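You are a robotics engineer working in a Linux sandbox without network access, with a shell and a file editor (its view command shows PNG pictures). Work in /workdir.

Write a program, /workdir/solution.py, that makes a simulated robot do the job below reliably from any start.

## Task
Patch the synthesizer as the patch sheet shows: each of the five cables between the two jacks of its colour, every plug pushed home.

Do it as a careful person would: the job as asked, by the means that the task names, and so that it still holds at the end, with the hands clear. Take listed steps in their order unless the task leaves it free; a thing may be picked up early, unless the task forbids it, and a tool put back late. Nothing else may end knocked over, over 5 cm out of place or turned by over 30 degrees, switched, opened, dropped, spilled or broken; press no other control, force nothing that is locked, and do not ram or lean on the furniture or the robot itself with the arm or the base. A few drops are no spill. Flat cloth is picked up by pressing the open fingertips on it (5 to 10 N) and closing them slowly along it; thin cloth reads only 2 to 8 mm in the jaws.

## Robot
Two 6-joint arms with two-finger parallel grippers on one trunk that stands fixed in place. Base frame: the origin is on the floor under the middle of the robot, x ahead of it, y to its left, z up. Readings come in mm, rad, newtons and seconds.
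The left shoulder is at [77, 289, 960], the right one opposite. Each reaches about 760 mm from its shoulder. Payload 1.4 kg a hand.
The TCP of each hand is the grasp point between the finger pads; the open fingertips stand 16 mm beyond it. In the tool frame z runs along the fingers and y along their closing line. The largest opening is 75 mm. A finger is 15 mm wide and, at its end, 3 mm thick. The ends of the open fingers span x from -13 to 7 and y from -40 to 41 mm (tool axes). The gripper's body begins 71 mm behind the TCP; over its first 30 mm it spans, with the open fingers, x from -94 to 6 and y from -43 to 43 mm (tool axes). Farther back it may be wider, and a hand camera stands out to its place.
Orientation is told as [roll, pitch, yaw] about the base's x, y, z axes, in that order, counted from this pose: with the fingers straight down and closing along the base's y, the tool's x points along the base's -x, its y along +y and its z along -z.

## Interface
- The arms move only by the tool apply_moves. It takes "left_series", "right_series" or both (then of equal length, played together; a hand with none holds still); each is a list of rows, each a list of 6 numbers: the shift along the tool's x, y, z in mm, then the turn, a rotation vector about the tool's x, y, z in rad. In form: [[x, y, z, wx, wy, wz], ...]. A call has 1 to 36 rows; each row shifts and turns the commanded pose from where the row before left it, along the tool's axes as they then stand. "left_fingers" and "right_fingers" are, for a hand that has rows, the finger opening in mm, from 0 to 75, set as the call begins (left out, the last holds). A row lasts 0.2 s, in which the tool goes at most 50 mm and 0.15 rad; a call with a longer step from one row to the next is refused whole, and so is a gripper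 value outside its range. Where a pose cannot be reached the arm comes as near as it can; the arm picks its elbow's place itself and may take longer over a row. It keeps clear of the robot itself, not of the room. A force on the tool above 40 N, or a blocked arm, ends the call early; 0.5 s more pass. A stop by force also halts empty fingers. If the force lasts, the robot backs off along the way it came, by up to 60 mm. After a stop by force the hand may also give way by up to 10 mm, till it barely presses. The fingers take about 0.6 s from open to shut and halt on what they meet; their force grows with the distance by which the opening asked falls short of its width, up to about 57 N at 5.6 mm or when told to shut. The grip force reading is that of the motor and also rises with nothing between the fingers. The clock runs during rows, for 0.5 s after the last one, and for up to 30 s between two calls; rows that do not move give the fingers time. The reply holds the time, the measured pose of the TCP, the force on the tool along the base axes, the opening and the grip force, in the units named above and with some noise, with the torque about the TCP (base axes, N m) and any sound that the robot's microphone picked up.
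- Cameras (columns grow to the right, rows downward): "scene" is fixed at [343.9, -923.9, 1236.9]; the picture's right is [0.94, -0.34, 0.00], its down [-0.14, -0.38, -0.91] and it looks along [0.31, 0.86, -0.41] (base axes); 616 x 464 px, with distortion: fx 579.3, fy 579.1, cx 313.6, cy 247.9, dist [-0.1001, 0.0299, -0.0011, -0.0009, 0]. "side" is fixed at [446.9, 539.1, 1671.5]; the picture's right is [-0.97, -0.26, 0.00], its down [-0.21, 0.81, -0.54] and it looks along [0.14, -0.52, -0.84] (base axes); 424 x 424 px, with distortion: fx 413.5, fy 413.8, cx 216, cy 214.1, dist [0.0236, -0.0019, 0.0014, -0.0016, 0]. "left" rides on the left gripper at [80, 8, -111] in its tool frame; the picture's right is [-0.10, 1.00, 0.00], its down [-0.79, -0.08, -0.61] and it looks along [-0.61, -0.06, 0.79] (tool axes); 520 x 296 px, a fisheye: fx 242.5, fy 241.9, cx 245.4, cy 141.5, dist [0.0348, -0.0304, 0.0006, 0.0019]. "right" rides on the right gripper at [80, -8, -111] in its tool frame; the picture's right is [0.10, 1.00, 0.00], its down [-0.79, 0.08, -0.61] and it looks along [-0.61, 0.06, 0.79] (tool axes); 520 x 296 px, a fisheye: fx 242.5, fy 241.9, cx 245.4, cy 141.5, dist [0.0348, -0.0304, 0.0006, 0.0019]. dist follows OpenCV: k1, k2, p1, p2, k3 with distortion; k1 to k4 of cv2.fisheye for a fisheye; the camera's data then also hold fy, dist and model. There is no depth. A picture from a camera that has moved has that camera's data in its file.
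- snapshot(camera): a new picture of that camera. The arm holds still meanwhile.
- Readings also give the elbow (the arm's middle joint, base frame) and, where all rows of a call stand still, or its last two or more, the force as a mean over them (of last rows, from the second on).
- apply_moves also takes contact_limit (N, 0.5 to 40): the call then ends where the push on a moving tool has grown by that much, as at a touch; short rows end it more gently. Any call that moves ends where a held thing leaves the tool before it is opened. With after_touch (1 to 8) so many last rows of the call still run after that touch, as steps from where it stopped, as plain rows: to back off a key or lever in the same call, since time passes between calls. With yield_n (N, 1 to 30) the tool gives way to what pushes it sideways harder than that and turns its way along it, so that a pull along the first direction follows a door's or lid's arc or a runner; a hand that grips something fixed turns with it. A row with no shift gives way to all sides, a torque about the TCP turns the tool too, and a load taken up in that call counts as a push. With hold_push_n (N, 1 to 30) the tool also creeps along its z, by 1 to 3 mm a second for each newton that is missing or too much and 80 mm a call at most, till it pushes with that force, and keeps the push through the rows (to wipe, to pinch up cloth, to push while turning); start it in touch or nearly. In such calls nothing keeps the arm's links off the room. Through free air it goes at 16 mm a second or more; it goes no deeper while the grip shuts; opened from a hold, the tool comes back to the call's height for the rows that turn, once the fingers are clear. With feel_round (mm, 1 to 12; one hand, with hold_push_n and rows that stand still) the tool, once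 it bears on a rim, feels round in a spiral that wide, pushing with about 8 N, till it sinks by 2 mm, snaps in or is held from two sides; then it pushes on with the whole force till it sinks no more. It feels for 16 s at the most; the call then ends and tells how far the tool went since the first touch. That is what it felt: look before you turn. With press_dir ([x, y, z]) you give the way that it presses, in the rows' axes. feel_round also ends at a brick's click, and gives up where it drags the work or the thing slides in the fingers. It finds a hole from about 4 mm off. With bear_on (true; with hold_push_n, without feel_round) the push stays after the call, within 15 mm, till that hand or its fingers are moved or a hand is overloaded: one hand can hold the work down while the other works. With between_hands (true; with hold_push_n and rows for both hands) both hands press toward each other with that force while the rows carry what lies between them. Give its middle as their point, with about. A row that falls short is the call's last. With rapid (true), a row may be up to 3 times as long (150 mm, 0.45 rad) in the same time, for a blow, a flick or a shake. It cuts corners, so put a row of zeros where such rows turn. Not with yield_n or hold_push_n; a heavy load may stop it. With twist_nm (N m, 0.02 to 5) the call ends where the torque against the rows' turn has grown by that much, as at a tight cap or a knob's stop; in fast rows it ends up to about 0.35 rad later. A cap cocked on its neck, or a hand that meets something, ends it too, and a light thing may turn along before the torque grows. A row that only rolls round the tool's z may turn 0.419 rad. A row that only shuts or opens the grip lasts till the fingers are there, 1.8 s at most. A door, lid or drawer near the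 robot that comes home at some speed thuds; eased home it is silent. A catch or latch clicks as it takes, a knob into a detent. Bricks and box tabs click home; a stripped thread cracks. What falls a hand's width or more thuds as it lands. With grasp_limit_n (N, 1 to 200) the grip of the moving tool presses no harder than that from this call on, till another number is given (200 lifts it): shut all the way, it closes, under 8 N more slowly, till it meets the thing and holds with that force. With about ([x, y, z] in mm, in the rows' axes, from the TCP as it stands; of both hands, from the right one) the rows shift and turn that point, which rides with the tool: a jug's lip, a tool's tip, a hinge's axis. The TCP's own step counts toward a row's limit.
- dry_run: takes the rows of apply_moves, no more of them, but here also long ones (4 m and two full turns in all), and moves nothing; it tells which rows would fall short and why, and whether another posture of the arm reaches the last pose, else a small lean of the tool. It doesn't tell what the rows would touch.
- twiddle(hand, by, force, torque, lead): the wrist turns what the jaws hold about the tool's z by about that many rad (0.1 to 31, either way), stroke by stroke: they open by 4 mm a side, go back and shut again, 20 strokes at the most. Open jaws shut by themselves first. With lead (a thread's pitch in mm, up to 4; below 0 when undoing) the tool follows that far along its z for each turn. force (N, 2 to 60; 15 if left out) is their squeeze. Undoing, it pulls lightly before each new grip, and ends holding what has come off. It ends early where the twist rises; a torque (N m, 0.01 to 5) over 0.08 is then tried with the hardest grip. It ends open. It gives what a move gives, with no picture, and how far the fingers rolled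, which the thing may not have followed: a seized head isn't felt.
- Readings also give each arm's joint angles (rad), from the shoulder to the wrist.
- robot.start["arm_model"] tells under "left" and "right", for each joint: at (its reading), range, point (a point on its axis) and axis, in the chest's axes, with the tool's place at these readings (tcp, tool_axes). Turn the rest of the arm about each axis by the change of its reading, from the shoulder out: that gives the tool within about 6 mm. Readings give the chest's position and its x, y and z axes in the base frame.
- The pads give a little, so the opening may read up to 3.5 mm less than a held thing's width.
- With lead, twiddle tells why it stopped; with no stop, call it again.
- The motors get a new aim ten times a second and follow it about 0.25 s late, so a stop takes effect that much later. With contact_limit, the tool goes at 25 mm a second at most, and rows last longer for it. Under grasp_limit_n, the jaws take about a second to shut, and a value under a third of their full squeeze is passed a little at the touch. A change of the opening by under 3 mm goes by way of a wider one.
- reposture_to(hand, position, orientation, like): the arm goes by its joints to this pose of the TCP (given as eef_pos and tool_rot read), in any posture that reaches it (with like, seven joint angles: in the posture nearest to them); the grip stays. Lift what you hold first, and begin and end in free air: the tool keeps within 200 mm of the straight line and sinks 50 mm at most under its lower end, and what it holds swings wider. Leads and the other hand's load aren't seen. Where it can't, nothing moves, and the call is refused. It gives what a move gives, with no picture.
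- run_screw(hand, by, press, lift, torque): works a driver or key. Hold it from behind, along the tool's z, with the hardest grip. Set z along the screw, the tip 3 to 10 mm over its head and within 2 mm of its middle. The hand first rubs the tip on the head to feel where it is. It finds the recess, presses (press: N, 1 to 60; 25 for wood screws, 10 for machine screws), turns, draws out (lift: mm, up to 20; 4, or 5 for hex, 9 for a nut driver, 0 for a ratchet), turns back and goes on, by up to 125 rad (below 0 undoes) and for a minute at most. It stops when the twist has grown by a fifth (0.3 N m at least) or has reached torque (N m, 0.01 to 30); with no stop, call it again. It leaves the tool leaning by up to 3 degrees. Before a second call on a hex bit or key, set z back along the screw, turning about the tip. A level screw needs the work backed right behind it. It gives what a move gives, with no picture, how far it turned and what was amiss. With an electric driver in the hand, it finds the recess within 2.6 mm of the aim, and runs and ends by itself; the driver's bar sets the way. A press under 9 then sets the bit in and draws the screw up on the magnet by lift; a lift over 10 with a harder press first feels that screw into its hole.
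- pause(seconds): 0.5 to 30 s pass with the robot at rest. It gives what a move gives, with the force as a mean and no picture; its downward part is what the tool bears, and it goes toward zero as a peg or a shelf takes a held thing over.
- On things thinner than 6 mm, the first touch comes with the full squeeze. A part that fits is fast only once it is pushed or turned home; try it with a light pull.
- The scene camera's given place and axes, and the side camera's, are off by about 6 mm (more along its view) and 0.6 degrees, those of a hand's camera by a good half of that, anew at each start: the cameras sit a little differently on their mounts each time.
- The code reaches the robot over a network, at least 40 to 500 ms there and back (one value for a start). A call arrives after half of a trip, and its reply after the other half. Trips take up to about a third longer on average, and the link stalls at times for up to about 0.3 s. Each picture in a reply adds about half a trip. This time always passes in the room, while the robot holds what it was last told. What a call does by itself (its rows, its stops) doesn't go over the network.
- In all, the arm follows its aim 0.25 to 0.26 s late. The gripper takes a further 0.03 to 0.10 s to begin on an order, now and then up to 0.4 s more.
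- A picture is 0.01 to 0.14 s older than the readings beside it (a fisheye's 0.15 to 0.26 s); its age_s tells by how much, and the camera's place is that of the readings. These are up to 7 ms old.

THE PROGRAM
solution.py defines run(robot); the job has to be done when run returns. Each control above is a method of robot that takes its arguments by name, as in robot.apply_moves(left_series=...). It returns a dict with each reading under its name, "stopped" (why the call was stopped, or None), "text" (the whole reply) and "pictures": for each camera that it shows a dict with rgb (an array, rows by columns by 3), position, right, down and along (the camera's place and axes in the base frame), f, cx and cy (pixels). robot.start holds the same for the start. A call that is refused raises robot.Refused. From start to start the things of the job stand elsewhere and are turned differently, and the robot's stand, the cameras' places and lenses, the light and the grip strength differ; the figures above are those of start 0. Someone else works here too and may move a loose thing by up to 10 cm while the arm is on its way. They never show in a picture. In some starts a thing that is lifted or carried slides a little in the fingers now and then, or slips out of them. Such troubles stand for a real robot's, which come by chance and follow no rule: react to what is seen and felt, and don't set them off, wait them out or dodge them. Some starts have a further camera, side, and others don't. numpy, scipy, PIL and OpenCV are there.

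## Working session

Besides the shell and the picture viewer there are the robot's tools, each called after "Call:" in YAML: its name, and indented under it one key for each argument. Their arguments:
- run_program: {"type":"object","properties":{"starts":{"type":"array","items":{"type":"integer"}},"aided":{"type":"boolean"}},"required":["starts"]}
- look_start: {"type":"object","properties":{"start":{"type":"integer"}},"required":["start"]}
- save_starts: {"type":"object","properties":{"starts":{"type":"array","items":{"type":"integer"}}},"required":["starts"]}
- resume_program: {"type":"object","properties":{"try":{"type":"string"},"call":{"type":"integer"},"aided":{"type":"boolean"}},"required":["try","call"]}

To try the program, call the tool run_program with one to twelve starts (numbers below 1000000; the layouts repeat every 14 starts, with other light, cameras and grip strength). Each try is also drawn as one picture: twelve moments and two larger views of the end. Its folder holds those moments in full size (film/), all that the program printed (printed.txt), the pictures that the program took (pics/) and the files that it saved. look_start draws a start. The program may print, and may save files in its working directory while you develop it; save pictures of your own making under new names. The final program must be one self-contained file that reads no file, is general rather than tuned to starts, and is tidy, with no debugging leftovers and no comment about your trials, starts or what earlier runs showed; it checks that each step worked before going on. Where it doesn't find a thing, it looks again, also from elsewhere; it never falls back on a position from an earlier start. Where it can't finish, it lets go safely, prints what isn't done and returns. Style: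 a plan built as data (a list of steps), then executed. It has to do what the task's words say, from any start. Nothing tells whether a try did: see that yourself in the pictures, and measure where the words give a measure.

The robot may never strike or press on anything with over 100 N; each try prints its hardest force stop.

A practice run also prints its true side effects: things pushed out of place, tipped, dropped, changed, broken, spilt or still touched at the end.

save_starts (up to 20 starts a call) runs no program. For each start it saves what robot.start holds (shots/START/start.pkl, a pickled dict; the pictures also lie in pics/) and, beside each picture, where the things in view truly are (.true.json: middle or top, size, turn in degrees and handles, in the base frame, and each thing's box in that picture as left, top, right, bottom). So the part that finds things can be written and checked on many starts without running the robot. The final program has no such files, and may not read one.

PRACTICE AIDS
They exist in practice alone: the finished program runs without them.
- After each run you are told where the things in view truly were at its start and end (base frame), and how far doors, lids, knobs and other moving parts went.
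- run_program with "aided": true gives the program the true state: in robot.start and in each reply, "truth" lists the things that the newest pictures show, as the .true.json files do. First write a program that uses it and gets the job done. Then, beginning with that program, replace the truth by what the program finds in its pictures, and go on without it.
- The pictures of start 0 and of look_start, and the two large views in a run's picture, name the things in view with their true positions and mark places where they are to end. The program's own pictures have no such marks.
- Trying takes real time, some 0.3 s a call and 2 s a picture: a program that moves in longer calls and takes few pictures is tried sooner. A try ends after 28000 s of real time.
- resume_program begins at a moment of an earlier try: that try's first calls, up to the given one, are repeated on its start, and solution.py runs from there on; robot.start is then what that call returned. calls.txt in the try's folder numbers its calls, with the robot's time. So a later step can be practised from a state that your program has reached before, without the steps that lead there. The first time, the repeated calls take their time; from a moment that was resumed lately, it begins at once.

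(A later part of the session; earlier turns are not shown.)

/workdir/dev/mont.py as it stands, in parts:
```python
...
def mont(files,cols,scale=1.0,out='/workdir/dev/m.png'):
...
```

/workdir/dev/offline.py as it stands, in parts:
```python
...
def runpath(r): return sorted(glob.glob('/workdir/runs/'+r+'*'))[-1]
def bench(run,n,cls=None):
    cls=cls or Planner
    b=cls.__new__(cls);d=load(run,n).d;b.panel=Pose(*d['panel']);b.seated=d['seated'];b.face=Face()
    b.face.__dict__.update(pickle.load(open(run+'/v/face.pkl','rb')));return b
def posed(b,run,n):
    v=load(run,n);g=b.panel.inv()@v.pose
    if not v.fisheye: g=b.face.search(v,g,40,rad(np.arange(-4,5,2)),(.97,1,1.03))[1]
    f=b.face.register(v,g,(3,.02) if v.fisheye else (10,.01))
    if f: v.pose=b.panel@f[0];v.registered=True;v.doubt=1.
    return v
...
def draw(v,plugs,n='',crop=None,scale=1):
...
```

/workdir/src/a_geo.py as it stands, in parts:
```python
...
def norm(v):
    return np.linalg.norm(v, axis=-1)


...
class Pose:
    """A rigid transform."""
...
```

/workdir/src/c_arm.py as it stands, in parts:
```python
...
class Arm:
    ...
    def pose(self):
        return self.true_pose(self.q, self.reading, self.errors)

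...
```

```bash
cd /workdir; cat src/g_work.py src/z_run.py; for f in build.py devhooks.py offline.py show.py truth.py mock.py t25.py; do echo "#### $f"; cat dev/$f; done
```

```text
# ---------------------------------------------------------------- the work

# Places round the synthesizer to look at for loose plugs (panel frame).
ZONES = np.array([[-30, 260, -45], [-30, -260, -45], [175, -40, -45], [0, 0, 10], [-105, 0, -45],
                  [130, 260, -45], [130, -260, -45]])
HANGING = 370.  # how high a plug is lifted for its whole cable to follow


def differs(eyes, spot, views):
    """From 0 to 1, how much a look from these eyes adds to the earlier looks at the spot."""
    angles = [np.arccos(np.clip(unit(eyes - spot) @ unit(view.pose.p - spot), -1, 1)) for view in views]
    return np.min([np.ones(len(eyes))] + [(angle / rad(45)) ** 2 for angle in angles], 0)


class Patcher(Planner):
    """Finds, takes and seats plugs."""

    def __init__(self, robot):
        super().__init__(robot)
        self.lying = {colour: [] for colour in COLOURS}  # where loose plugs were last seen
        self.pushed = set()  # the jacks whose plugs were found home

    # -- finding

    def look_at(self, spot, views):
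        """Add a picture of a spot on the table to these views, from a new direction."""
        earlier = [view for view in views if self.in_sight(view, spot[None])[0] and norm(view.pose.p - spot) < 380]

        def worth(eyes, jacks):
            steepness = np.minimum(unit(eyes - spot)[:, 2] / .7, 1) ** 2
            return differs(eyes, spot, earlier) * steepness * (1 + np.minimum(jacks, 6) / 8) / np.maximum(norm(eyes - spot), 230)

        view = self.view_from_best(self.arms.values(), spot, worth)
        if view:
            views.append(view)

    def survey(self):
        views = []
        for spot in self.panel @ ZONES[[0, 2, 1]]:
            for _ in range(2):
                self.look_at(spot, views)
        for colour in COLOURS:
            self.lying[colour] = self.loose_plugs(views, colour)
            check_lying(self, colour, self.lying[colour])  # DEV
        return views

    def locate(self, colour):
        """Look for a colour's loose plugs: where they were last seen, then all round."""
        spots, views = list(self.panel @ ZONES), []
        if self.lying[colour]:
            last = np.mean([plug.middle for plug in self.lying[colour]], 0)
            spots = [last] + sorted(spots, key=lambda spot: norm(spot - last))
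        for spot in spots:
            for _ in range(2):
                self.look_at(spot, views)
            plugs = self.loose_plugs(views[-6:], colour)
            doubtful = [plug for plug in plugs if plug.evidence < 1.25]
            if doubtful:
                self.look_at(doubtful[0].middle, views)
                plugs = self.loose_plugs(views[-6:], colour)
            plugs = [plug for plug in plugs if plug.evidence > 1.1]
            check_lying(self, colour, plugs)  # DEV
            if plugs:
                self.lying[colour] = plugs
                return plugs
        raise Trouble(f"no loose {colour} plug is in sight")

    def in_the_way(self, plug):
        """Points on the other loose plugs."""
        return np.array([other.at(s) for plugs in self.lying.values() for other in plugs
                         if norm(other.middle - plug.middle) > 10 for s in (PIN, MIDDLE, PIN + BODY)])

    # -- taking and laying down

    def refit(self, grasp, colour):
        """The grasp, corrected by a look from the hand that hovers over the plug."""
        before = grasp.plug
        view = self.picture(grasp.arm.hand)
        view.doubt = .3

        def prior(plug):
            return np.r_[(plug.middle - before.middle) / [3, 3, 1.5], (plug.back - before.back) / [.15, .15, .05]]

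        windows = [Window(view, colour, self.panel, before.middle)]
        plug = fit_plug(windows, before, prior)
        evidence = plug_evidence(windows, plug)
        log(f"refit by {plug.middle - before.middle} turn {np.degrees(wrap(azimuth(plug.back) - azimuth(before.back))):.0f} evidence {evidence:.2f} {windows[0].agreement(plug)}")  # DEV
        if evidence < 0:
            raise Trouble("the plug is no longer where it was seen")
        refitted = grasp.again(plug)
        return refitted if evidence > .3 and self.can_take(grasp.arm, refitted.tool, grasp.opening, 0, 0) else grasp

    def set_down(self, grasp, force):
        """Bring the hand from its hover to a grasp, on to the ground if the fingertips are to touch it."""
        arm = grasp.arm
        way = unit(grasp.hover().p - grasp.tool.p)
        near = self.raised(arm, grasp.tool.shifted(7 * way), 0, grasp.opening)
        arm.line(near, step=10, rest=2)
        error = near.p - arm.pose.p
        target = grasp.tool.shifted(.7 * (error - way * (error @ way)))
        if grasp.height < 1.5:
            target = arm.pressing(target.shifted(-2 * UP), [0, 0, 16], force)
        arm.line(target, step=4, rest=2)

    def take(self, grasp, colour):
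        """Pick a plug up. Gives its pose in the tool frame."""
        arm = grasp.arm
        self.park(self.other(arm))
        self.travel(arm, grasp.hover(), fingers=grasp.opening)
        refitted = self.refit(grasp, colour)
        grasp = refitted if refitted.hover() else grasp
        self.set_down(grasp, 3)
        arm.grip(0)
        self.holder = arm
        arm.line(grasp.hover(), step=15, rest=2)
        check_hand(self, arm, colour, grasp.held)  # DEV
        if not 7 < arm.opening < 14:
            raise Trouble(f"the plug's body is not in the jaws (they read {arm.opening:.1f} mm)")
        return grasp.held

    def let_go(self, arm, opening, backoff):
        arm.grip(opening)
        self.holder = None
        arm.line(backoff, step=12)

    def lay(self, grasp, held, seating, colour):
        """Lay the held plug down where it is easy to take; a cable with both ends loose comes along whole."""
        arm, others = grasp.arm, self.in_the_way(grasp.plug)
        anchor = next((self.panel @ jack_place(jack) for jack in self.seated if self.seated[jack] == colour), None)
        if anchor is None:
            others = np.array([plug.middle for c in COLOURS if c != colour for plug in self.lying[c]])
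        lay = self.choose_stage(grasp, seating, anchor, others)
        if lay is None:
            raise Trouble("there is no good place to lay the plug down")
        if anchor is None:
            aside = np.cross(UP, lay.plug.back)
            aside *= np.sign(aside @ (lay.point - self.panel.p))
            for pose, height in ((grasp.tool, HANGING), (lay.tool.shifted(55 * aside), HANGING),
                                 (lay.tool.shifted(50 * aside + 120 * lay.plug.back), HANGING / 2)):
                self.travel(arm, self.raised(arm, pose, height, 12), load=held.p)
                film(self)  # DEV
        self.travel(arm, lay.hover(), load=held.p)
        self.set_down(lay, 1)
        self.let_go(arm, NARROW, lay.hover())
        self.lying[colour] = [lay.plug]
        film(self)  # DEV

    # -- seating

    def watch(self, arm, spot, views):
        """A picture of a spot just over the panel from this arm, as much from the side as the others allow."""
        def worth(eyes, jacks):
            way = unit(eyes - spot)
            value = differs(eyes, spot, views) * np.minimum(jacks, 8) * (jacks > 3) * norm(way[:, :2]) ** 2
            if self.holder:
                value *= .3 + abs(way @ self.holder.pose.R[:, 1])
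            return value / norm(eyes - spot)

        return self.view_from_best([arm], spot, worth)

    def measure_hold(self, arm, colour, held):
        """The held plug's pose in the tool frame, from the hand's own camera and two looks of the other."""
        tool, views = arm.pose, []
        expected = Plug(tool @ held @ [0, 0, MIDDLE], (tool @ held).R[:, 2])
        for _ in range(2):
            view = self.watch(self.other(arm), expected.at(PIN + 4), views)
            views += [view] if view else []
        own = self.picture(arm.hand)
        own.doubt = 2.

        def prior(plug):
            return np.r_[(plug.middle - expected.middle) @ tool.R / [8, 2.5, 8], (plug.back - expected.back) @ tool.R / [.12, .025, .12]]

        windows, fits = [Window(view, colour, self.panel, expected.middle) for view in views + [own]], []
        for slid in (0, -8, 8):
            plug = fit_plug(windows, Plug(expected.at(MIDDLE + slid), expected.back), prior)
            fits.append((plug_evidence(windows, plug), plug))
        evidence, plug = max(fits, key=lambda fit: fit[0])
        axis = plug.back @ tool.R
        across = unit([0, 1, 0] - axis * axis[1])
        measured = Pose(tool.inv() @ plug.tip, np.array([np.cross(across, axis), across, axis]).T)
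        log(f"hold {measured.p} was {held.p} lean {np.degrees(np.arctan2(-axis[0], -axis[2])):.1f} side {np.degrees(axis[1]):.1f} evidence {evidence:.2f} views {len(views)} sd {np.sqrt(np.diag(plug.spread))}")  # DEV
        check_hand(self, arm, colour, measured, False)  # DEV
        if evidence < .5:
            raise Trouble("the plug does not show in the hand")
        return measured

    def enter(self, arm, held, mouth):
        """Set the pin into the jack, trying round its middle. Gives the poses for each depth, or None."""
        tool = mouth @ held.inv()
        trim = arm.approach(tool.shifted(4 * UP), UP, .7) * [1, 1, 0]
        for shift in [np.zeros(3)] + [2.2 * mouth.R @ heading(turn) for turn in rad([180, 0, 90, -90])]:
            def at(height, aim=tool.shifted(trim + shift)):
                return aim.shifted(height * UP)

            lead_in = [at(h) for h in (6, 10, 7, 4)] if shift.any() else []
            arm.play(lead_in + [at(2), at(0)] + [arm.pressing(at(-h), held.p, h / 2.5) for h in (2, 4, 6)], rest=3)
            tip = arm.pose @ held.p - mouth.p
            log("enter", shift, "tip", tip)  # DEV
            if tip[2] < -3.5:
                return arm.pose @ held
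        arm.line(tool.shifted(14 * UP), step=6)
        return None

    def push_home(self, arm, held, entered, mouth):
        """Push straight down, harder and harder, till the plug snaps in."""
        def at(height):
            return Pose([*entered.p[:2], mouth.p[2] + height], mouth.R) @ held.inv()

        arm.heard = ""
        for force in range(5, 24, 3):
            depth = max((arm.pose @ held.p - mouth.p)[2] - 1.5, HOME - 3)
            arm.line(arm.pressing(at(depth), held.p, force), rest=3)
            log("push", force, "tip", arm.pose @ held.p - mouth.p, arm.force, arm.heard)  # DEV
            if "snap" in arm.heard or (force > 10 and depth > -7):
                break
        arm.line(at(max((arm.pose @ held.p - mouth.p)[2], HOME)), rest=2)
        return "snap" in arm.heard

    def withdraw(self, arm):
        """Let go of a plug that stands in a jack."""
        self.let_go(arm, NARROW, self.raised(arm, arm.pose @ Pose([0, 0, -22]), 6, NARROW))
        arm.line(self.raised(arm, arm.pose @ Pose([0, 0, -15]), 55, NARROW), step=20)

    def gap_at(self, views, jack, colour):
        """How far the plug in a jack stands from home (None if there is none), and the evidence."""
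        place, fits = self.panel @ jack_place(jack), []

        def prior(plug):
            return np.r_[(plug.tip - place)[:2] / .4, (plug.tip[2] - place[2] - HOME) / 8, plug.back[:2] / .05]

        windows = [Window(view, colour, self.panel, place + 18 * UP) for view in views]
        for gap in (0, 6):
            plug = fit_plug(windows, Plug(place + (HOME + MIDDLE + gap) * UP, UP), prior)
            fits.append((plug_evidence(windows, plug), plug.tip[2] - place[2] - HOME))
        evidence, gap = max(fits)
        log(f"gap {jack} {gap:.1f} evidence {evidence:.2f} of {len(views)}")  # DEV
        check_seat(self, jack, colour)  # DEV
        return gap, evidence

    def inspect(self, arm, jack, colour, views):
        """How far the plug in a jack stands from home; None if there is none."""
        for _ in range(3):
            if views:
                gap, evidence = self.gap_at(views, jack, colour)
                if evidence > .5:
                    return gap
            view = self.watch(arm, self.panel @ jack_place(jack) + 8 * UP, views)
            views = views + [view] if view else views
        return None

    def insert(self, arm, colour, held, jack):
        """Carry the held plug to its jack and push it in. Tells whether it snapped."""
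        entered = None
        for attempt in range(3):
            seat = self.seat_for(arm, held, jack)
            if seat is None:
                raise Trouble("the plug sits too badly in the hand to reach its jack")
            if attempt == 0:
                log("mouth turn", np.degrees(azimuth(seat.mouth.R[:, 0] @ self.panel.R)), seat.cost)  # DEV
                self.travel(arm, seat.mouth.shifted(40 * UP) @ held.inv(), load=held.p)
            arm.line(seat.mouth.shifted(16 * UP) @ held.inv(), step=8, rest=3)
            if not 7 < arm.opening < 14:
                raise Trouble("the plug has slipped")
            before, held = held, self.measure_hold(arm, colour, held)
            if norm(held.minus(before)[3:]) < .2:
                entered = self.enter(arm, held, seat.mouth)
            if entered:
                snapped = self.push_home(arm, held, entered, seat.mouth)
                self.withdraw(arm)
                return snapped
        raise Trouble("the pin does not find the jack")

    def push_again(self, jack, gap):
        """Take hold of a plug that stands in its jack, and push it home. Tells whether it snapped."""
        colour = self.seated.pop(jack)
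        seating = self.seating_costs(jack)
        self.seated[jack] = colour
        if not seating:
            raise Trouble("no hand gets at the plug")
        hand, lean = min(seating, key=seating.get)
        arm, held = self.arms[hand], in_hand(rad(lean))
        del self.seated[jack]
        mouth = self.seat_for(arm, held, jack).mouth
        self.seated[jack] = colour
        entered = mouth.shifted((HOME + gap) * UP)
        tool = entered @ held.inv()
        self.park(self.other(arm))
        self.travel(arm, self.raised(arm, tool @ Pose([0, 0, -30]), 40, NARROW), fingers=NARROW + 2)
        arm.approach(tool, -tool.R[:, 2], 1.5)
        arm.grip(0)
        self.holder = arm
        snapped = arm.opening > 7 and self.push_home(arm, held, arm.pose @ held, mouth)
        self.withdraw(arm)
        return arm, snapped

    def fetch(self, colour, jack):
        """Get a plug of this colour into a hand so that it can go into the jack. Gives the arm and the hold."""
        seating, place = self.seating_costs(jack), self.panel @ jack_place(jack)
        for _ in range(4):
            grasps = [self.choose_grasp(plug, seating, self.in_the_way(plug)) for plug in self.locate(colour)]
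            grasp = min(filter(None, grasps), key=lambda g: g.cost + norm(g.point - place) / 25, default=None)
            if grasp is None:
                raise Trouble(f"no hand gets at the {colour} plug")
            held = self.take(grasp, colour)
            if grasp.direct:
< truncated lines 309-312 >
...good grasp")

    def plug_in(self, colour, jack):
        """One try at getting a plug of this colour home in this jack."""
        if jack not in self.seated:
            arm, held = self.fetch(colour, jack)
            snapped = self.insert(arm, colour, held, jack)
            self.seated[jack] = colour
        else:
            arm, snapped = self.arms["left"], False
        for _ in range(3):
            watcher = self.other(arm)
            gap = self.inspect(watcher, jack, colour, [self.look(watcher)])
            if gap is None and not snapped:
                del self.seated[jack]
                raise Trouble("the plug does not stand in its jack")
            if gap is None or gap < (3 if snapped else 1.5):
                self.pushed.add(jack)
                if list(self.seated.values()).count(colour) == 2:
                    self.lying[colour] = []
                return
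            arm, snapped = self.push_again(jack, gap)
        raise Trouble("the plug does not go home")

    def free_hands(self):
        """Put down whatever a hand holds, and take both hands out of the way."""
        arm = self.holder
        if arm:
            try:
                arm.line(arm.pose, rest=1)
                self.let_go(arm, WIDE, self.raised(arm, arm.pose @ Pose([0, 0, -20]), 20, WIDE))
            except Trouble:
                self.holder = None
        for arm in 2 * list(self.arms.values()):
            try:
                self.park(arm)
            except Trouble:
                continue


# ---------------------------------------------------------------- the plan

Step = namedtuple("Step", "text action arguments")


def prepare(bench):
    """Find the synthesizer, calibrate both arms on it, read the sheet and see where the cables lie."""
    bench.find_panel()
    for arm in bench.arms.values():
        bench.calibrate(arm)
    bench.settle_frames()
    views = bench.survey()
    for view in [bench.picture(name) for name in bench.fixed] + views:
        patch = read_drawing(view)
        if patch:
            return patch
    raise Trouble("the patch sheet cannot be read")


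def make_plan(bench, patch):
    """The cables beside the synthesizer, the inner ones first; one that lies behind it once there is room."""
    def place(colour):
        return np.mean([bench.panel.inv() @ plug.middle for plug in bench.lying[colour]] or [np.zeros(3)], 0)

    behind = [colour for colour in patch if abs(place(colour)[1]) < CASE[1, 1]]
    side = -1 if sum(place(colour)[1] for colour in behind) <= 0 else 1
    beside = sorted((colour for colour in patch if colour not in behind), key=lambda colour: abs(place(colour)[1]))
    near = [colour for colour in beside if side * place(colour)[1] > 0]
    plan = []
    for colour in near + behind + [colour for colour in beside if colour not in near]:
        outward = side if colour in near + behind else -side
        for jack in sorted(patch[colour], key=lambda j: -outward * jack_place(j)[1] - 2.5 * PITCH * (j[0] == "OUT")):
            plan.append(Step(f"a {colour} plug into {jack[0]} jack {jack[1] + 1}", bench.plug_in, (colour, jack)))
    return plan


def carry_out(bench, plan, first=0):
    for index, step in list(enumerate(plan))[first:]:
        checkpoint(bench, plan, index)  # DEV
        for _ in range(2):
            log("=========", step.text)  # DEV
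            try:
                step.action(*step.arguments)
                break
            except Trouble as trouble:
                log("TROUBLE", trouble)  # DEV
                print(f"{step.text}: {trouble}")
                bench.free_hands()


def run(robot):
    bench = Patcher(robot)
    try:
        plan = make_plan(bench, prepare(bench))
        carry_out(bench, plan)
    except Trouble as trouble:
        print(trouble)
    bench.free_hands()
#### build.py
import glob,sys,re
src=''.join(open(f).read() for f in sorted(glob.glob('/workdir/src/[a-z]_*.py')))
if sys.argv[1]=='final':
    src=''.join(l for l in src.splitlines(True) if not l.rstrip().endswith('# DEV'))
else:
    src+=open('/workdir/dev/devhooks.py').read()+open('/workdir/dev/truth.py').read()
    if sys.argv[1].endswith('.py'): src+=open(sys.argv[1]).read()
    elif sys.argv[1]=='resume':
        path=glob.glob(f'/workdir/runs/{sys.argv[2]}*/ck_{sys.argv[3]}.pkl')[0];n=int(sys.argv[4]) if len(sys.argv)>4 else 99
        src+=f'\ndef run(robot):\n    b,plan,i=restore(robot,{path!r})\n    _STOP[0]=i+{n}\n    try: carry_out(b,plan,i)\n    except Done: pass\n    b.free_hands()\n'
    src+='\n_run=run\ndef run(robot):\n    t0=time.process_time()\n    try: _run(Spy(robot))\n    except Exception:\n        import traceback;log(traceback.format_exc());raise\n    finally: log("cpu",time.process_time()-t0)\n'
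compile(src,'solution','exec')
open('/workdir/solution.py','w').write(src)
#### devhooks.py
import pickle, time, os
np.set_printoptions(precision=1, suppress=True, linewidth=200)
_LOGF = open('log.txt', 'a')
def log(*a):
    print(*a, file=_LOGF, flush=True)
_N = [0]
_TRUTH = {}
def dump(view, bench):
    _N[0] += 1
    os.makedirs('v', exist_ok=True)
    d = dict(name=view.name, rgb=view.rgb, f=view.f, c=view.c, k=view.k, fisheye=view.fisheye, pose=(view.pose.p, view.pose.R), given=(view.given.p, view.given.R), clear=np.packbits(view.clear),
             panel=bench.panel and (bench.panel.p, bench.panel.R), seated=dict(bench.seated), truth=_TRUTH.get('last'),
             arms={h: dict(q=a.q, reading=(a.reading.p, a.reading.R), errors=a.errors, opening=a.opening, pose=(a.pose.p, a.pose.R), camera=(a.camera.p, a.camera.R)) for h, a in bench.arms.items()})
    pickle.dump(d, open(f'v/{_N[0]:03d}.pkl', 'wb'))
    if bench.face.learnt and not bench.seated: pickle.dump(bench.face.__dict__, open('v/face.pkl', 'wb'))
    log(f'[pic {_N[0]} {view.name}]')
class Spy:
    def __init__(s, robot): s.r = robot; s.start = robot.start; s.Refused = robot.Refused; s.n = 0
    def __getattr__(s, k):
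        f = getattr(s.r, k)
        def g(**kw):
            r = f(**kw); s.n += 1
            if k == 'snapshot': _TRUTH['last'] = r.get('truth')
            extra = [l for l in r.get('text', '').split('\n') if not any(l.startswith(x) for x in ('t:', 'left_', 'right_', 'chest', 'taken', 'left joints', 'right joints'))]
            if extra: log('   TEXT', extra)
            return r
        return g
#### offline.py
from show import *
import lib
lib.log=print
def runpath(r): return sorted(glob.glob('/workdir/runs/'+r+'*'))[-1]
def bench(run,n,cls=None):
    cls=cls or Planner
    b=cls.__new__(cls);d=load(run,n).d;b.panel=Pose(*d['panel']);b.seated=d['seated'];b.face=Face()
    b.face.__dict__.update(pickle.load(open(run+'/v/face.pkl','rb')));return b
def posed(b,run,n):
    v=load(run,n);g=b.panel.inv()@v.pose
    if not v.fisheye: g=b.face.search(v,g,40,rad(np.arange(-4,5,2)),(.97,1,1.03))[1]
    f=b.face.register(v,g,(3,.02) if v.fisheye else (10,.01))
    if f: v.pose=b.panel@f[0];v.registered=True;v.doubt=1.
    return v
def tplugs(v,colour,P=(526,-5,794)):
    return [(np.array(t['centre'])-P,t['yaw'],t['tilt']) for t in v.d['truth'] or [] if t['name']==colour+' patch plug']
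def draw(v,plugs,n='',crop=None,scale=1):
    im=cv2.resize((255*(v.rgb[...,::-1]/255.)**.75).astype(np.uint8),None,fx=scale,fy=scale,interpolation=cv2.INTER_CUBIC)
    uv=(np.stack(np.meshgrid(np.arange(im.shape[1]),np.arange(im.shape[0])),-1)+.5)/scale-.5
    for p in plugs:
        c=v.project(p.middle);m=norm(uv-c)<45*v.f[0]/norm(p.middle-v.pose.p)*1.2
        if not m.any(): continue
        o=np.zeros(m.shape,np.uint8);o[m]=outside_plug(v.pose.p,v.rays(uv[m]),p.middle[None],p.back[None],SECTIONS+((0,PIN,PIN_RADIUS),))[0]<0
        im[(cv2.dilate(o,np.ones((3,3)))>o)]=(255,255,0)
    if crop is not None:
        c=(v.project(crop[0])*scale).astype(int);h=crop[1];im=np.pad(im,((h,h),(h,h),(0,0)));c=np.clip(c,0,np.array(im.shape[1::-1])-2*h);im=im[c[1]:c[1]+2*h,c[0]:c[0]+2*h]
    im=im[::-1,::-1].copy() if v.fisheye else im.copy()
    cv2.putText(im,f'{n}',(3,14),0,.5,(0,255,255));return im
#### show.py
from lib import *
import os
def lastrun(st=None):
    return sorted(glob.glob('/workdir/runs/*'+(f'_start{st}' if st is not None else '')),key=os.path.getmtime)[-1]
def load(run,n):
    d=pickle.load(open(f'{run}/v/{n:03d}.pkl','rb'))
    v=View(d['name'],dict(rgb=d['rgb'],position=d['given'][0],right=d['given'][1][:,0],down=d['given'][1][:,1],along=d['given'][1][:,2],f=d['f'][0],fy=d['f'][1],cx=d['c'][0],cy=d['c'][1],dist=d['k'][:5],model='fisheye' if d['fisheye'] else 'radial'))
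    v.pose=Pose(*d['pose']);v.clear=np.unpackbits(d['clear'])[:v.clear.size].reshape(v.clear.shape);v.d=d
    return v
def pic(v,n=''):
    im=v.rgb[...,::-1].copy()
    if v.fisheye: im=im[::-1,::-1].copy()
    cv2.putText(im,f'{n} {v.name}',(3,14),0,.5,(0,255,255));return im
if __name__=='__main__':
    run=sys.argv[1] if sys.argv[1].startswith('/') else (lastrun() if sys.argv[1]=='-' else sorted(glob.glob('/workdir/runs/'+sys.argv[1]+'*'))[-1])
    mont([pic(load(run,int(n)),n) for n in sys.argv[4:]],int(sys.argv[2]),float(sys.argv[3]))
#### truth.py

def truths(name):
    return [t for t in _TRUTH.get('last') or [] if t['name']==name]
def true_panel(b):
    t=truths('desk synthesizer')
    if t: _TRUTH['panel']=(np.array(t[0]['centre'])+[0,0,18.5],t[0]['yaw']+90)
    if 'panel' not in _TRUTH: return None
    return Pose(_TRUTH['panel'][0],rot([0,0,rad(_TRUTH['panel'][1])]))@Pose([-2,0,0])
def true_plugs_now(b,colour):
    P=true_panel(b)
    if P is None: return []
    F=b.panel@P.inv();out=[]
    for t in truths(colour+' patch plug'):
        a,k=rad(t['yaw']+90),rad(t['tilt']);back=F.R@(heading(a)*np.sin(k)+UP*np.cos(k))
        out.append((Plug(F@np.array(t['centre'],float)+2*back,back),t))
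    return out
def show(b,p):
    return f"{b.panel.inv()@p.middle} head {np.degrees(azimuth(p.back@b.panel.R)):.0f} rise {np.degrees(np.arcsin(p.back[2])):.0f}"
def check_lying(b,colour,plugs):
    log('LYING',colour,[show(b,p)+f' ev {p.evidence:.1f}' for p in plugs],'TRUE',[show(b,p) for p,t in true_plugs_now(b,colour)])
def check_hand(b,arm,colour,held,snap=True):
    if not _TRUTH.get('last'): return
    if snap: b.picture(arm.hand)
    for p,t in true_plugs_now(b,colour):
        if norm(p.middle-arm.pose.p)<35:
            a=p.back@arm.pose.R;log('   INHAND tip',arm.pose.inv()@p.tip,'model',held.p,'lean',round(np.degrees(np.arctan2(-a[0],-a[2])),1),'ERR',p.tip-arm.pose@held.p)
def check_seat(b,jack,colour):
    for p,t in true_plugs_now(b,colour):
        if norm(p.tip-b.panel@jack_place(jack))<20: log('   TRUE gap',t['centre'][2]-806,'tilt',t['tilt'])
def film(b):
    if _TRUTH.get('last'): b.picture(b.fixed[0])
class _P(pickle.Pickler):
    def persistent_id(s,o):
        if isinstance(o,Spy): return 'robot'
        if isinstance(o,type) and globals().get(o.__name__) is o and o.__name__ in ('Patcher','Arm','Pose','View','Face','Plug','Step','Grasp'): return o.__name__
class _U(pickle.Unpickler):
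    def persistent_load(s,n): return s.robot if n=='robot' else globals()[n]
def checkpoint(b,plan,index):
    n=b.robot.n;log('CHECKPOINT',n,index)
    _P(open(f'ck_{n}.pkl','wb')).dump((b,[(s.text,s.action.__name__,s.arguments) for s in plan],index,dict(_TRUTH)))
    if index>=_STOP[0]: raise Done()
class Done(Exception): pass
_STOP=[99]
def restore(robot,path):
    u=_U(open(path,'rb'));u.robot=robot;b,plan,index,t=u.load();_TRUTH.update(t)
    robot.n=int(path.split('_')[-1][:-4])
    return b,[Step(t,getattr(b,a),g) for t,a,g in plan],index
#### mock.py
from lib import *
import os
os.makedirs('/tmp/mock',exist_ok=True);os.chdir('/tmp/mock')
if os.path.exists('log.txt'): os.remove('log.txt')
import lib
exec(open('/workdir/dev/devhooks.py').read(),lib.__dict__)
from lib import *
from lib import _TRUTH
class Mock:
    Refused=RuntimeError
    def __init__(s,st):
        s.start=pickle.load(open(f'/workdir/shots/{st}/start.pkl','rb'));s.t=0
        s.pose={h:toolpose(s.start,h) for h in HANDS};s.w={h:75. for h in HANDS}
        s.mount={h:s.pose[h].inv()@View(h,s.start['pictures'][h]).given for h in HANDS}
        for c in s.start['pictures']:
            for t in json.load(open(f'/workdir/shots/{st}/pics/000_{c}.true.json'))['things']:
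                if 'synth' in t['name']: s.panel=Pose(np.array(t['centre'])+[0,0,17],rot([0,0,rad(t['yaw']+90)]))@Pose([-2,0,0])
        s.tex=cv2.imread('/workdir/dev/face0.png')[::-1,::-1].copy()
    def reply(s):
        r=dict(t=round(s.t,1),stopped=None,text='',pictures={})
        for h in HANDS:
            q=inverse(h,s.pose[h])[0];m=-1 if h=='left' else 1
            r[h+'_eef_pos']=s.pose[h].p;r[h+'_tool_rot']=Rotation.from_matrix(s.pose[h].R@DOWN_POSE.T).as_euler('xyz');r[h+'_ft_force']=[0,0,0];r[h+'_gripper_width']=s.w[h]
            r[h+'_joint angles']=[m*q[0],q[1],0,q[2],q[3],np.pi/2-m*q[4],m*q[5]]
        return r
    def apply_moves(s,**k):
        for h in HANDS:
            for row in k.get(h+'_series',[]):
                assert norm(row[:3])<=50 and norm(row[3:])<=.15
                s.pose[h]=s.pose[h]@Pose(row[:3],rot(row[3:]));s.t+=.2
            if h+'_fingers' in k: s.w[h]=k[h+'_fingers']
        s.t+=.5
        return s.reply()
    def snapshot(s,camera):
        d=dict(s.start['pictures'][camera])
        if camera in HANDS:
            c=s.pose[camera]@s.mount[camera];d.update(position=c.p,right=c.R[:,0],down=c.R[:,1],along=c.R[:,2])
            v=View(camera,d);uv=np.stack(np.meshgrid(np.arange(1040),np.arange(592)),-1)/2-.25
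            P=(s.panel.inv()@v.on_level(uv,s.panel.p[2])).astype(np.float32)
            d['rgb']=cv2.resize(cv2.remap(s.tex,(P[...,1]-FACE_Y[0])*2-.5,(P[...,0]-FACE_X[0])*2-.5,cv2.INTER_LINEAR,borderValue=(90,90,90)),(520,296),interpolation=cv2.INTER_AREA)
        return dict(pictures={camera:d},text='')
#### t25.py
from lib import *
A=pickle.load(open('sight012.pkl','rb'))
rows=[]
for (st,hand),D in A.items():
    P=Pose(*D[0]['P'])
    for s in D: s['w']=np.linalg.cholesky(np.linalg.inv(np.linalg.inv(s['info']+1e-4*np.eye(6))+np.diag([.5]*3+[rad(.15)]*3)**2)).T
    sp=np.r_[rad([.5,.5,.3,5,5,5]),[2.]*3,[rad(.35)]*3,[rad(.3)]*3,[30.]*3]
    def res(z,raw=False):
        e=z*sp;out=[]
        for s in D:
            q=s['q'];T=(forward(hand,sagged(q,e))[0]@forward(hand,q)[0].inv()@Pose(*s['reading'])).shifted(e[15:18])
            d=(P.inv()@T@Pose(*s['mount']).nudged(e[6:12])).minus(Pose(*s['seen']));out.append(d if raw else s['w']@d)
        return np.array(out) if raw else np.concatenate([z]+out)
    r=least_squares(res,np.zeros(18),loss='soft_l1',f_scale=2);e=r.x*sp
    q0=np.array([0,.4,1.5,np.pi-1.9,0,0]);pred=forward(hand,q0)[0].p-forward(hand,q0+np.r_[0,0,0,e[3:6]])[0].p
    print(st,hand,len(D),round(r.cost,1),'off',np.degrees(e[:6]).round(1),'cam',e[6:9].round(1),'sag',np.degrees(e[12:15]).round(1),'t',e[15:].round(1),'t-pred',(e[15:]-pred).round(1),'rms',(res(r.x,True).std(0)*[1,1,1,57,57,57]).round(1))
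```

View /workdir/start0/pics/000_scene.png

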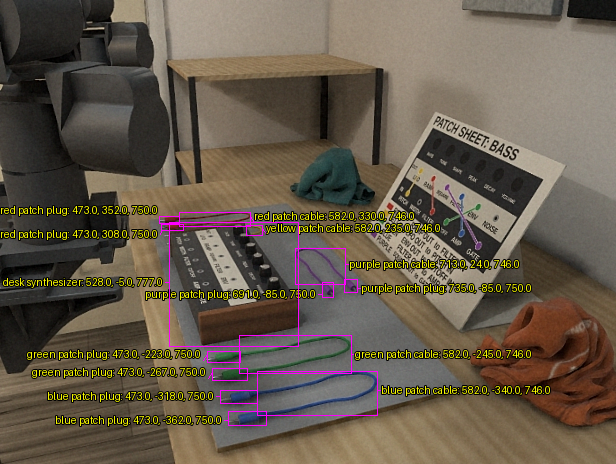

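```bash
cd /workdir/dev; python3 show.py 011 3 1.2 22 23 24 67 68 69 116 117 118; sed -n 305,314p ../src/g_work.py; cat lib.py; cat t22.py; cat exp6.py
```

```text
            if grasp is None:
                raise Trouble(f"no hand gets at the {colour} plug")
            held = self.take(grasp, colour)
            if grasp.direct:
                self.lying[colour] = [plug for plug in self.lying[colour] if plug is not grasp.plug] or [grasp.plug]
                return grasp.arm, held
            self.lay(grasp, held, seating, colour)
        raise Trouble("the plug cannot be brought into a good grasp")

    def plug_in(self, colour, jack):
import glob,pickle,time,sys,json
for _f in sorted(glob.glob('/workdir/src/[a-y]_*.py')): exec(compile(open(_f).read(),_f,'exec'))
from mont import mont
np.set_printoptions(precision=2,suppress=True,linewidth=170)
def toolpose(s,h): return Pose(s[h+'_eef_pos'],Rotation.from_euler('xyz',s[h+'_tool_rot']).as_matrix()@DOWN_POSE)
from offline import *
run=runpath('011');b=bench(run,34)
ims=[]
for ns,col in (((33,34,35),'green'),((83,84,85),'blue'),((116,117,118),'purple'),((139,140,141),'yellow')):
    row=[]
    for n in ns:
        v=posed(b,run,n);h='right' if col!='yellow' else 'left';t=Pose(*v.d['arms'][h]['pose']);s=5 if v.name!=h else 2.5
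        ims.append(draw(v,[],n,(t@[15,0,15],150),s))
        m=v.colour(col);v.rgb=np.dstack([m*255,m*255,np.maximum(m*255,(1-v.clear)*120)]).astype(np.uint8)
        ims.append(draw(v,[],n,(t@[15,0,15],150),s))
mont(ims,6,.85)

def run(robot):
    b = Patcher(robot)
    log('wall', time.time())
    b.find_panel()
    for arm in b.arms.values():
        b.calibrate(arm)
    b.settle_frames()
    for arm in b.arms.values():
        b.park(b.other(arm))
        # seating postures
        for jack, lean in ((('OUT', 1), 55), (('IN', 4), 60)):
            seat = b.seat_for(arm, in_hand(rad(lean)), jack)
            if seat:
                try:
                    b.travel(arm, seat.mouth.shifted(35 * UP) @ in_hand(rad(lean)).inv()); b.look(arm)
                except Trouble as t: log(t)
        b.park(arm)
    for arm in b.arms.values():
        def go(q):
            rows, at = [], arm.command
            q0 = inverse(arm.hand, at)[0]
            for qq in np.linspace(q0, q, int(abs(q - q0).max() / .07) + 2)[1:]:
                for target in between(at, forward(arm.hand, qq)[0], 48, .145):
                    rows.append([float(v) for v in np.r_[(target.p - at.p) @ at.R, rotvec(at.R.T @ target.R)]]); at = target
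            r = robot.apply_moves(**{arm.hand + '_series': rows + [STILL] * 2}); arm.read(r); arm.command = at
            log('WRIST', arm.hand, r['t'], 'cmd', np.round(q * 100), 'diff', np.round((arm.q - q) * 100), 'err', arm.reading.p - at.p, 'F', arm.force, np.array(r[arm.hand + '_ft_torque']) * 10)
        s = 1 if arm.hand == 'left' else -1
        for q4 in (1.25, 1.35, 1.42, 1.5):
            go(np.array([.1 * s, 1.0, .65, q4, 0, 0]))
        go(np.array([.1 * s, .6, 1.4, 1.5, 0, 0]))
        p = forward(arm.hand, np.array([.1 * s, .6, 1.4, 1.2, 0, 0]))[0]
        r = robot.reposture_to(hand=arm.hand, position=p.p.tolist(), orientation=Rotation.from_matrix(p.R @ DOWN_POSE.T).as_euler('xyz').tolist()); arm.read(r)
        log('REPOSTURE', r['t'], arm.reading.minus(p) * [1, 1, 1, 57, 57, 57]); arm.command = p
        go(np.array([.1 * s, .6, 1.4, 1.1, 0, 0]))
    log('wall', time.time())
```

View /workdir/dev/m.png

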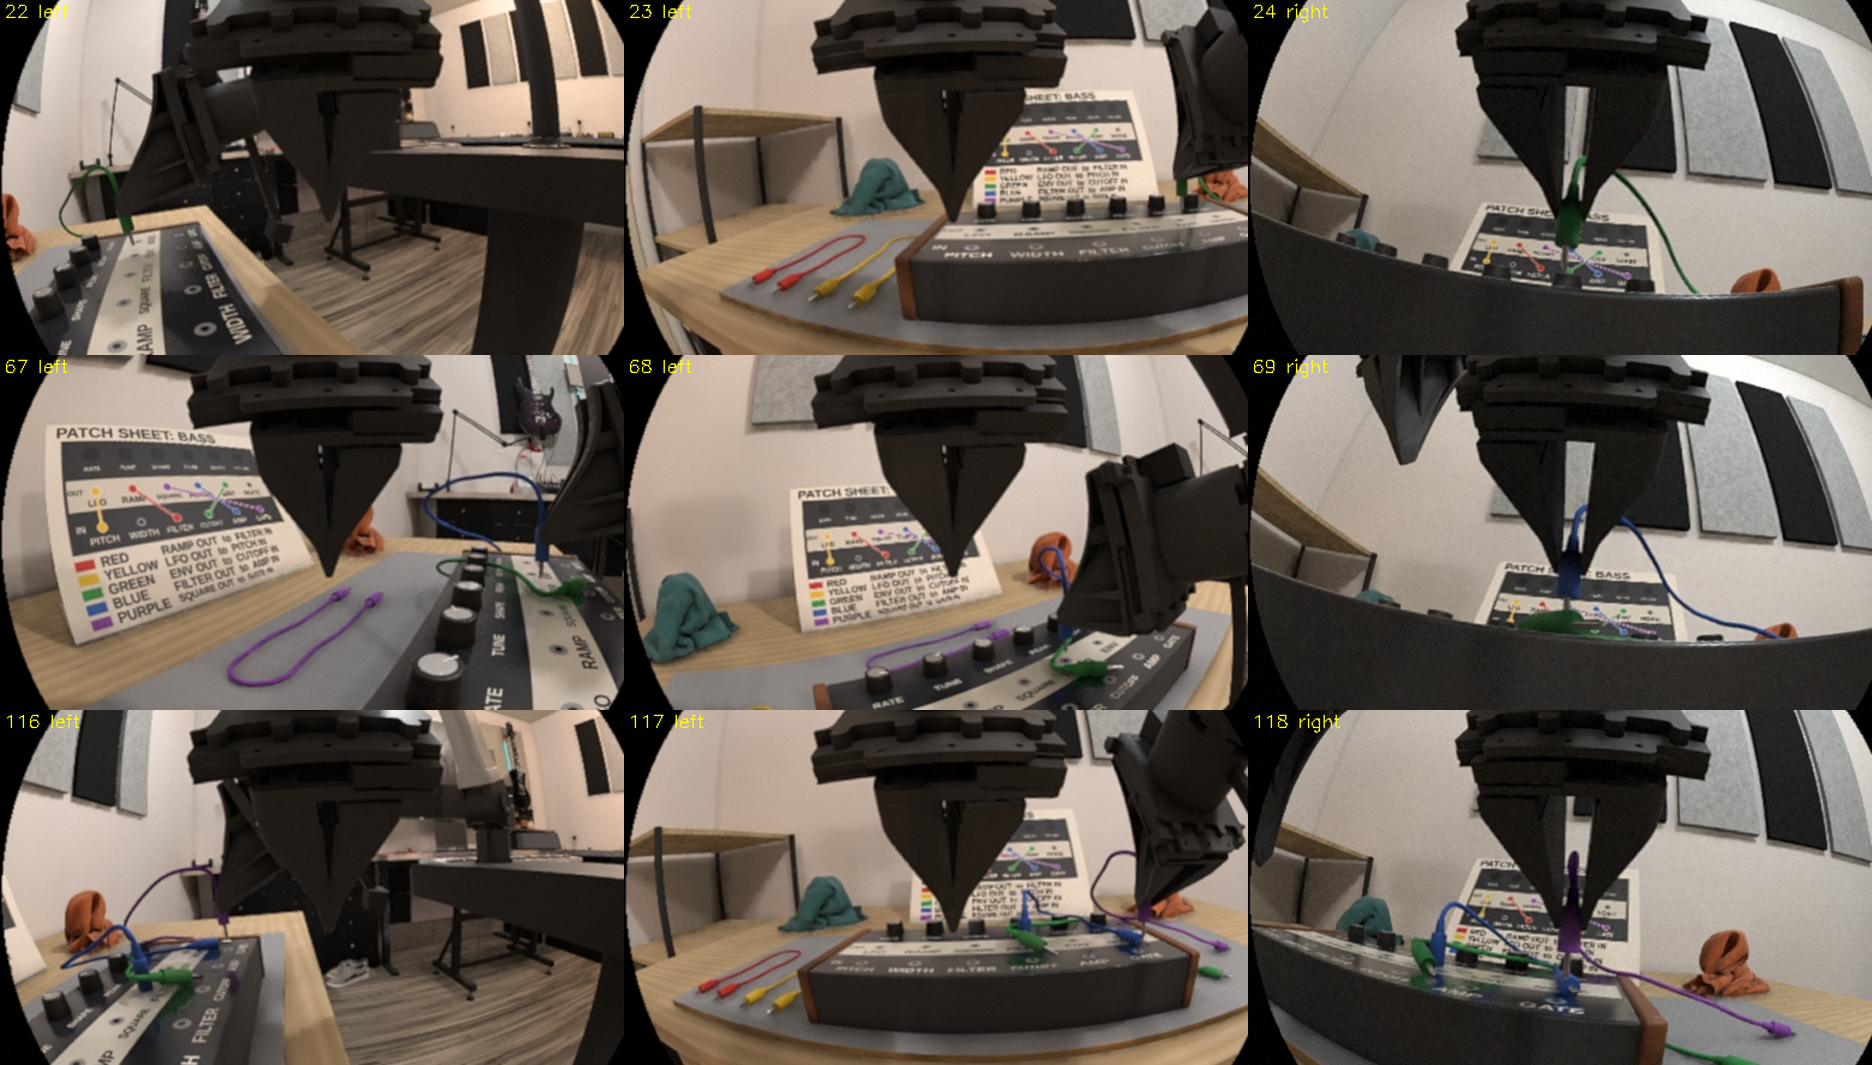

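```bash
cd /workdir/dev; grep -n "feel_round\|hold_push\|contact_limit" exp*.py; grep -h "feel\|felt" ../runs/00[6-9]*/log.txt ../runs/010*/log.txt | cut -c1-400 | head; cat t17.py
cat > t26.py <<'E'
from offline import *
run=runpath('011');b=bench(run,34)
ims=[]
for ns,h in (((22,23,33,34,46,47,54,55,67,68,83,84,116,117,127,128),'right'),((139,140,157,158),'left')):
    for n in ns:
        v=posed(b,run,n);t=Pose(*v.d['arms'][h]['pose'])
        ims.append(draw(v,[],f'{n} {norm(v.pose.p-t.p):.0f}',(t@[15,0,15],150),5))
mont(ims,5,1)
E
python3 t26.py
```

```text
exp2.py:19:    L.line(g.shifted(-4*UP),step=5,contact_limit=6)
exp3.py:49:    arm.play([],rest=10,hold_push_n=_F[0],press_dir=down,feel_round=4);log(arm.reply['text'][-600:])
  left t=85.0 rows=10 at=[511.6 112.4 812.2] err=[ -3.7   1.6 -18.1] F=[-2.1  1.4  8.3] w=10.6 {'hold_push_n': 15, 'press_dir': [0.964982659380708, 0.0018855103243865417, 0.26230690411301444], 'feel_round': 4} stopped in row 10 (left hand): it sank and bears again, or is held from two sides; the commanded pose is now the measured one 
  left t=168.9 rows=10 at=[517.1  62.8 828. ] err=[ 2.2  1.  -3.5] F=[-3.7  1.5  2.3] w=10.6 {'hold_push_n': 15, 'press_dir': [0.8544828856200251, -0.02087879235163422, 0.5190597983011331], 'feel_round': 4} stopped in row 10 (left hand): it sank and bears again, or is held from two sides; the commanded pose is now the measured one 
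  right t=275.3 rows=10 at=[504.8 -87.4 825.9] err=[-8.5 -8.6 -5.1] F=[1.4 1.2 6.9] w=10.6 {'hold_push_n': 15, 'press_dir': [0.8710175827559549, 0.008674157850660844, 0.4911752533623361], 'feel_round': 4} None 
  right t=343.1 rows=10 at=[511.7 -36.4 810.7] err=[ -8.2  -3.  -21.4] F=[-3.  -1.3  2.4] w=10.8 {'hold_push_n': 15, 'press_dir': [0.9638652021660109, -0.00034716644682153435, 0.26639022416172276], 'feel_round': 4} stopped in row 10 (right hand): it sank and bears again, or is held from two sides; the commanded pose is now the measured one 
  right t=446.2 rows=10 at=[514.6  18.1 814.2] err=[ -1.7   3.6 -23.1] F=[5.8 1.1 5.8] w=9.7 {'hold_push_n': 15, 'press_dir': [0.8566145401547122, 0.011549112340465963, 0.5158276336138643], 'feel_round': 4} None 
  right t=519.3 rows=10 at=[ 459.8 -132.9  830.3] err=[-2.7  0.6  4.7] F=[-0.6  1.7  8.2] w=10.6 {'hold_push_n': 15, 'press_dir': [0.8859777774914382, -0.046891315520883714, 0.4613508234739074], 'feel_round': 4} None 
from offline import *
run=runpath('011');b=bench(run,34)
ims=[]
for ns,col in (((33,34,35),'green'),((54,55,56),'green'),((83,84,85),'blue'),((94,95,96),'blue'),((116,117,118),'purple')):
    for n in ns:
        v=posed(b,run,n);t=Pose(*v.d['arms']['right']['pose'])
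        ims.append(draw(v,[],n,(t@[15,0,15],150),5 if v.name=='left' else 2.5))
mont(ims,6,.85)
```

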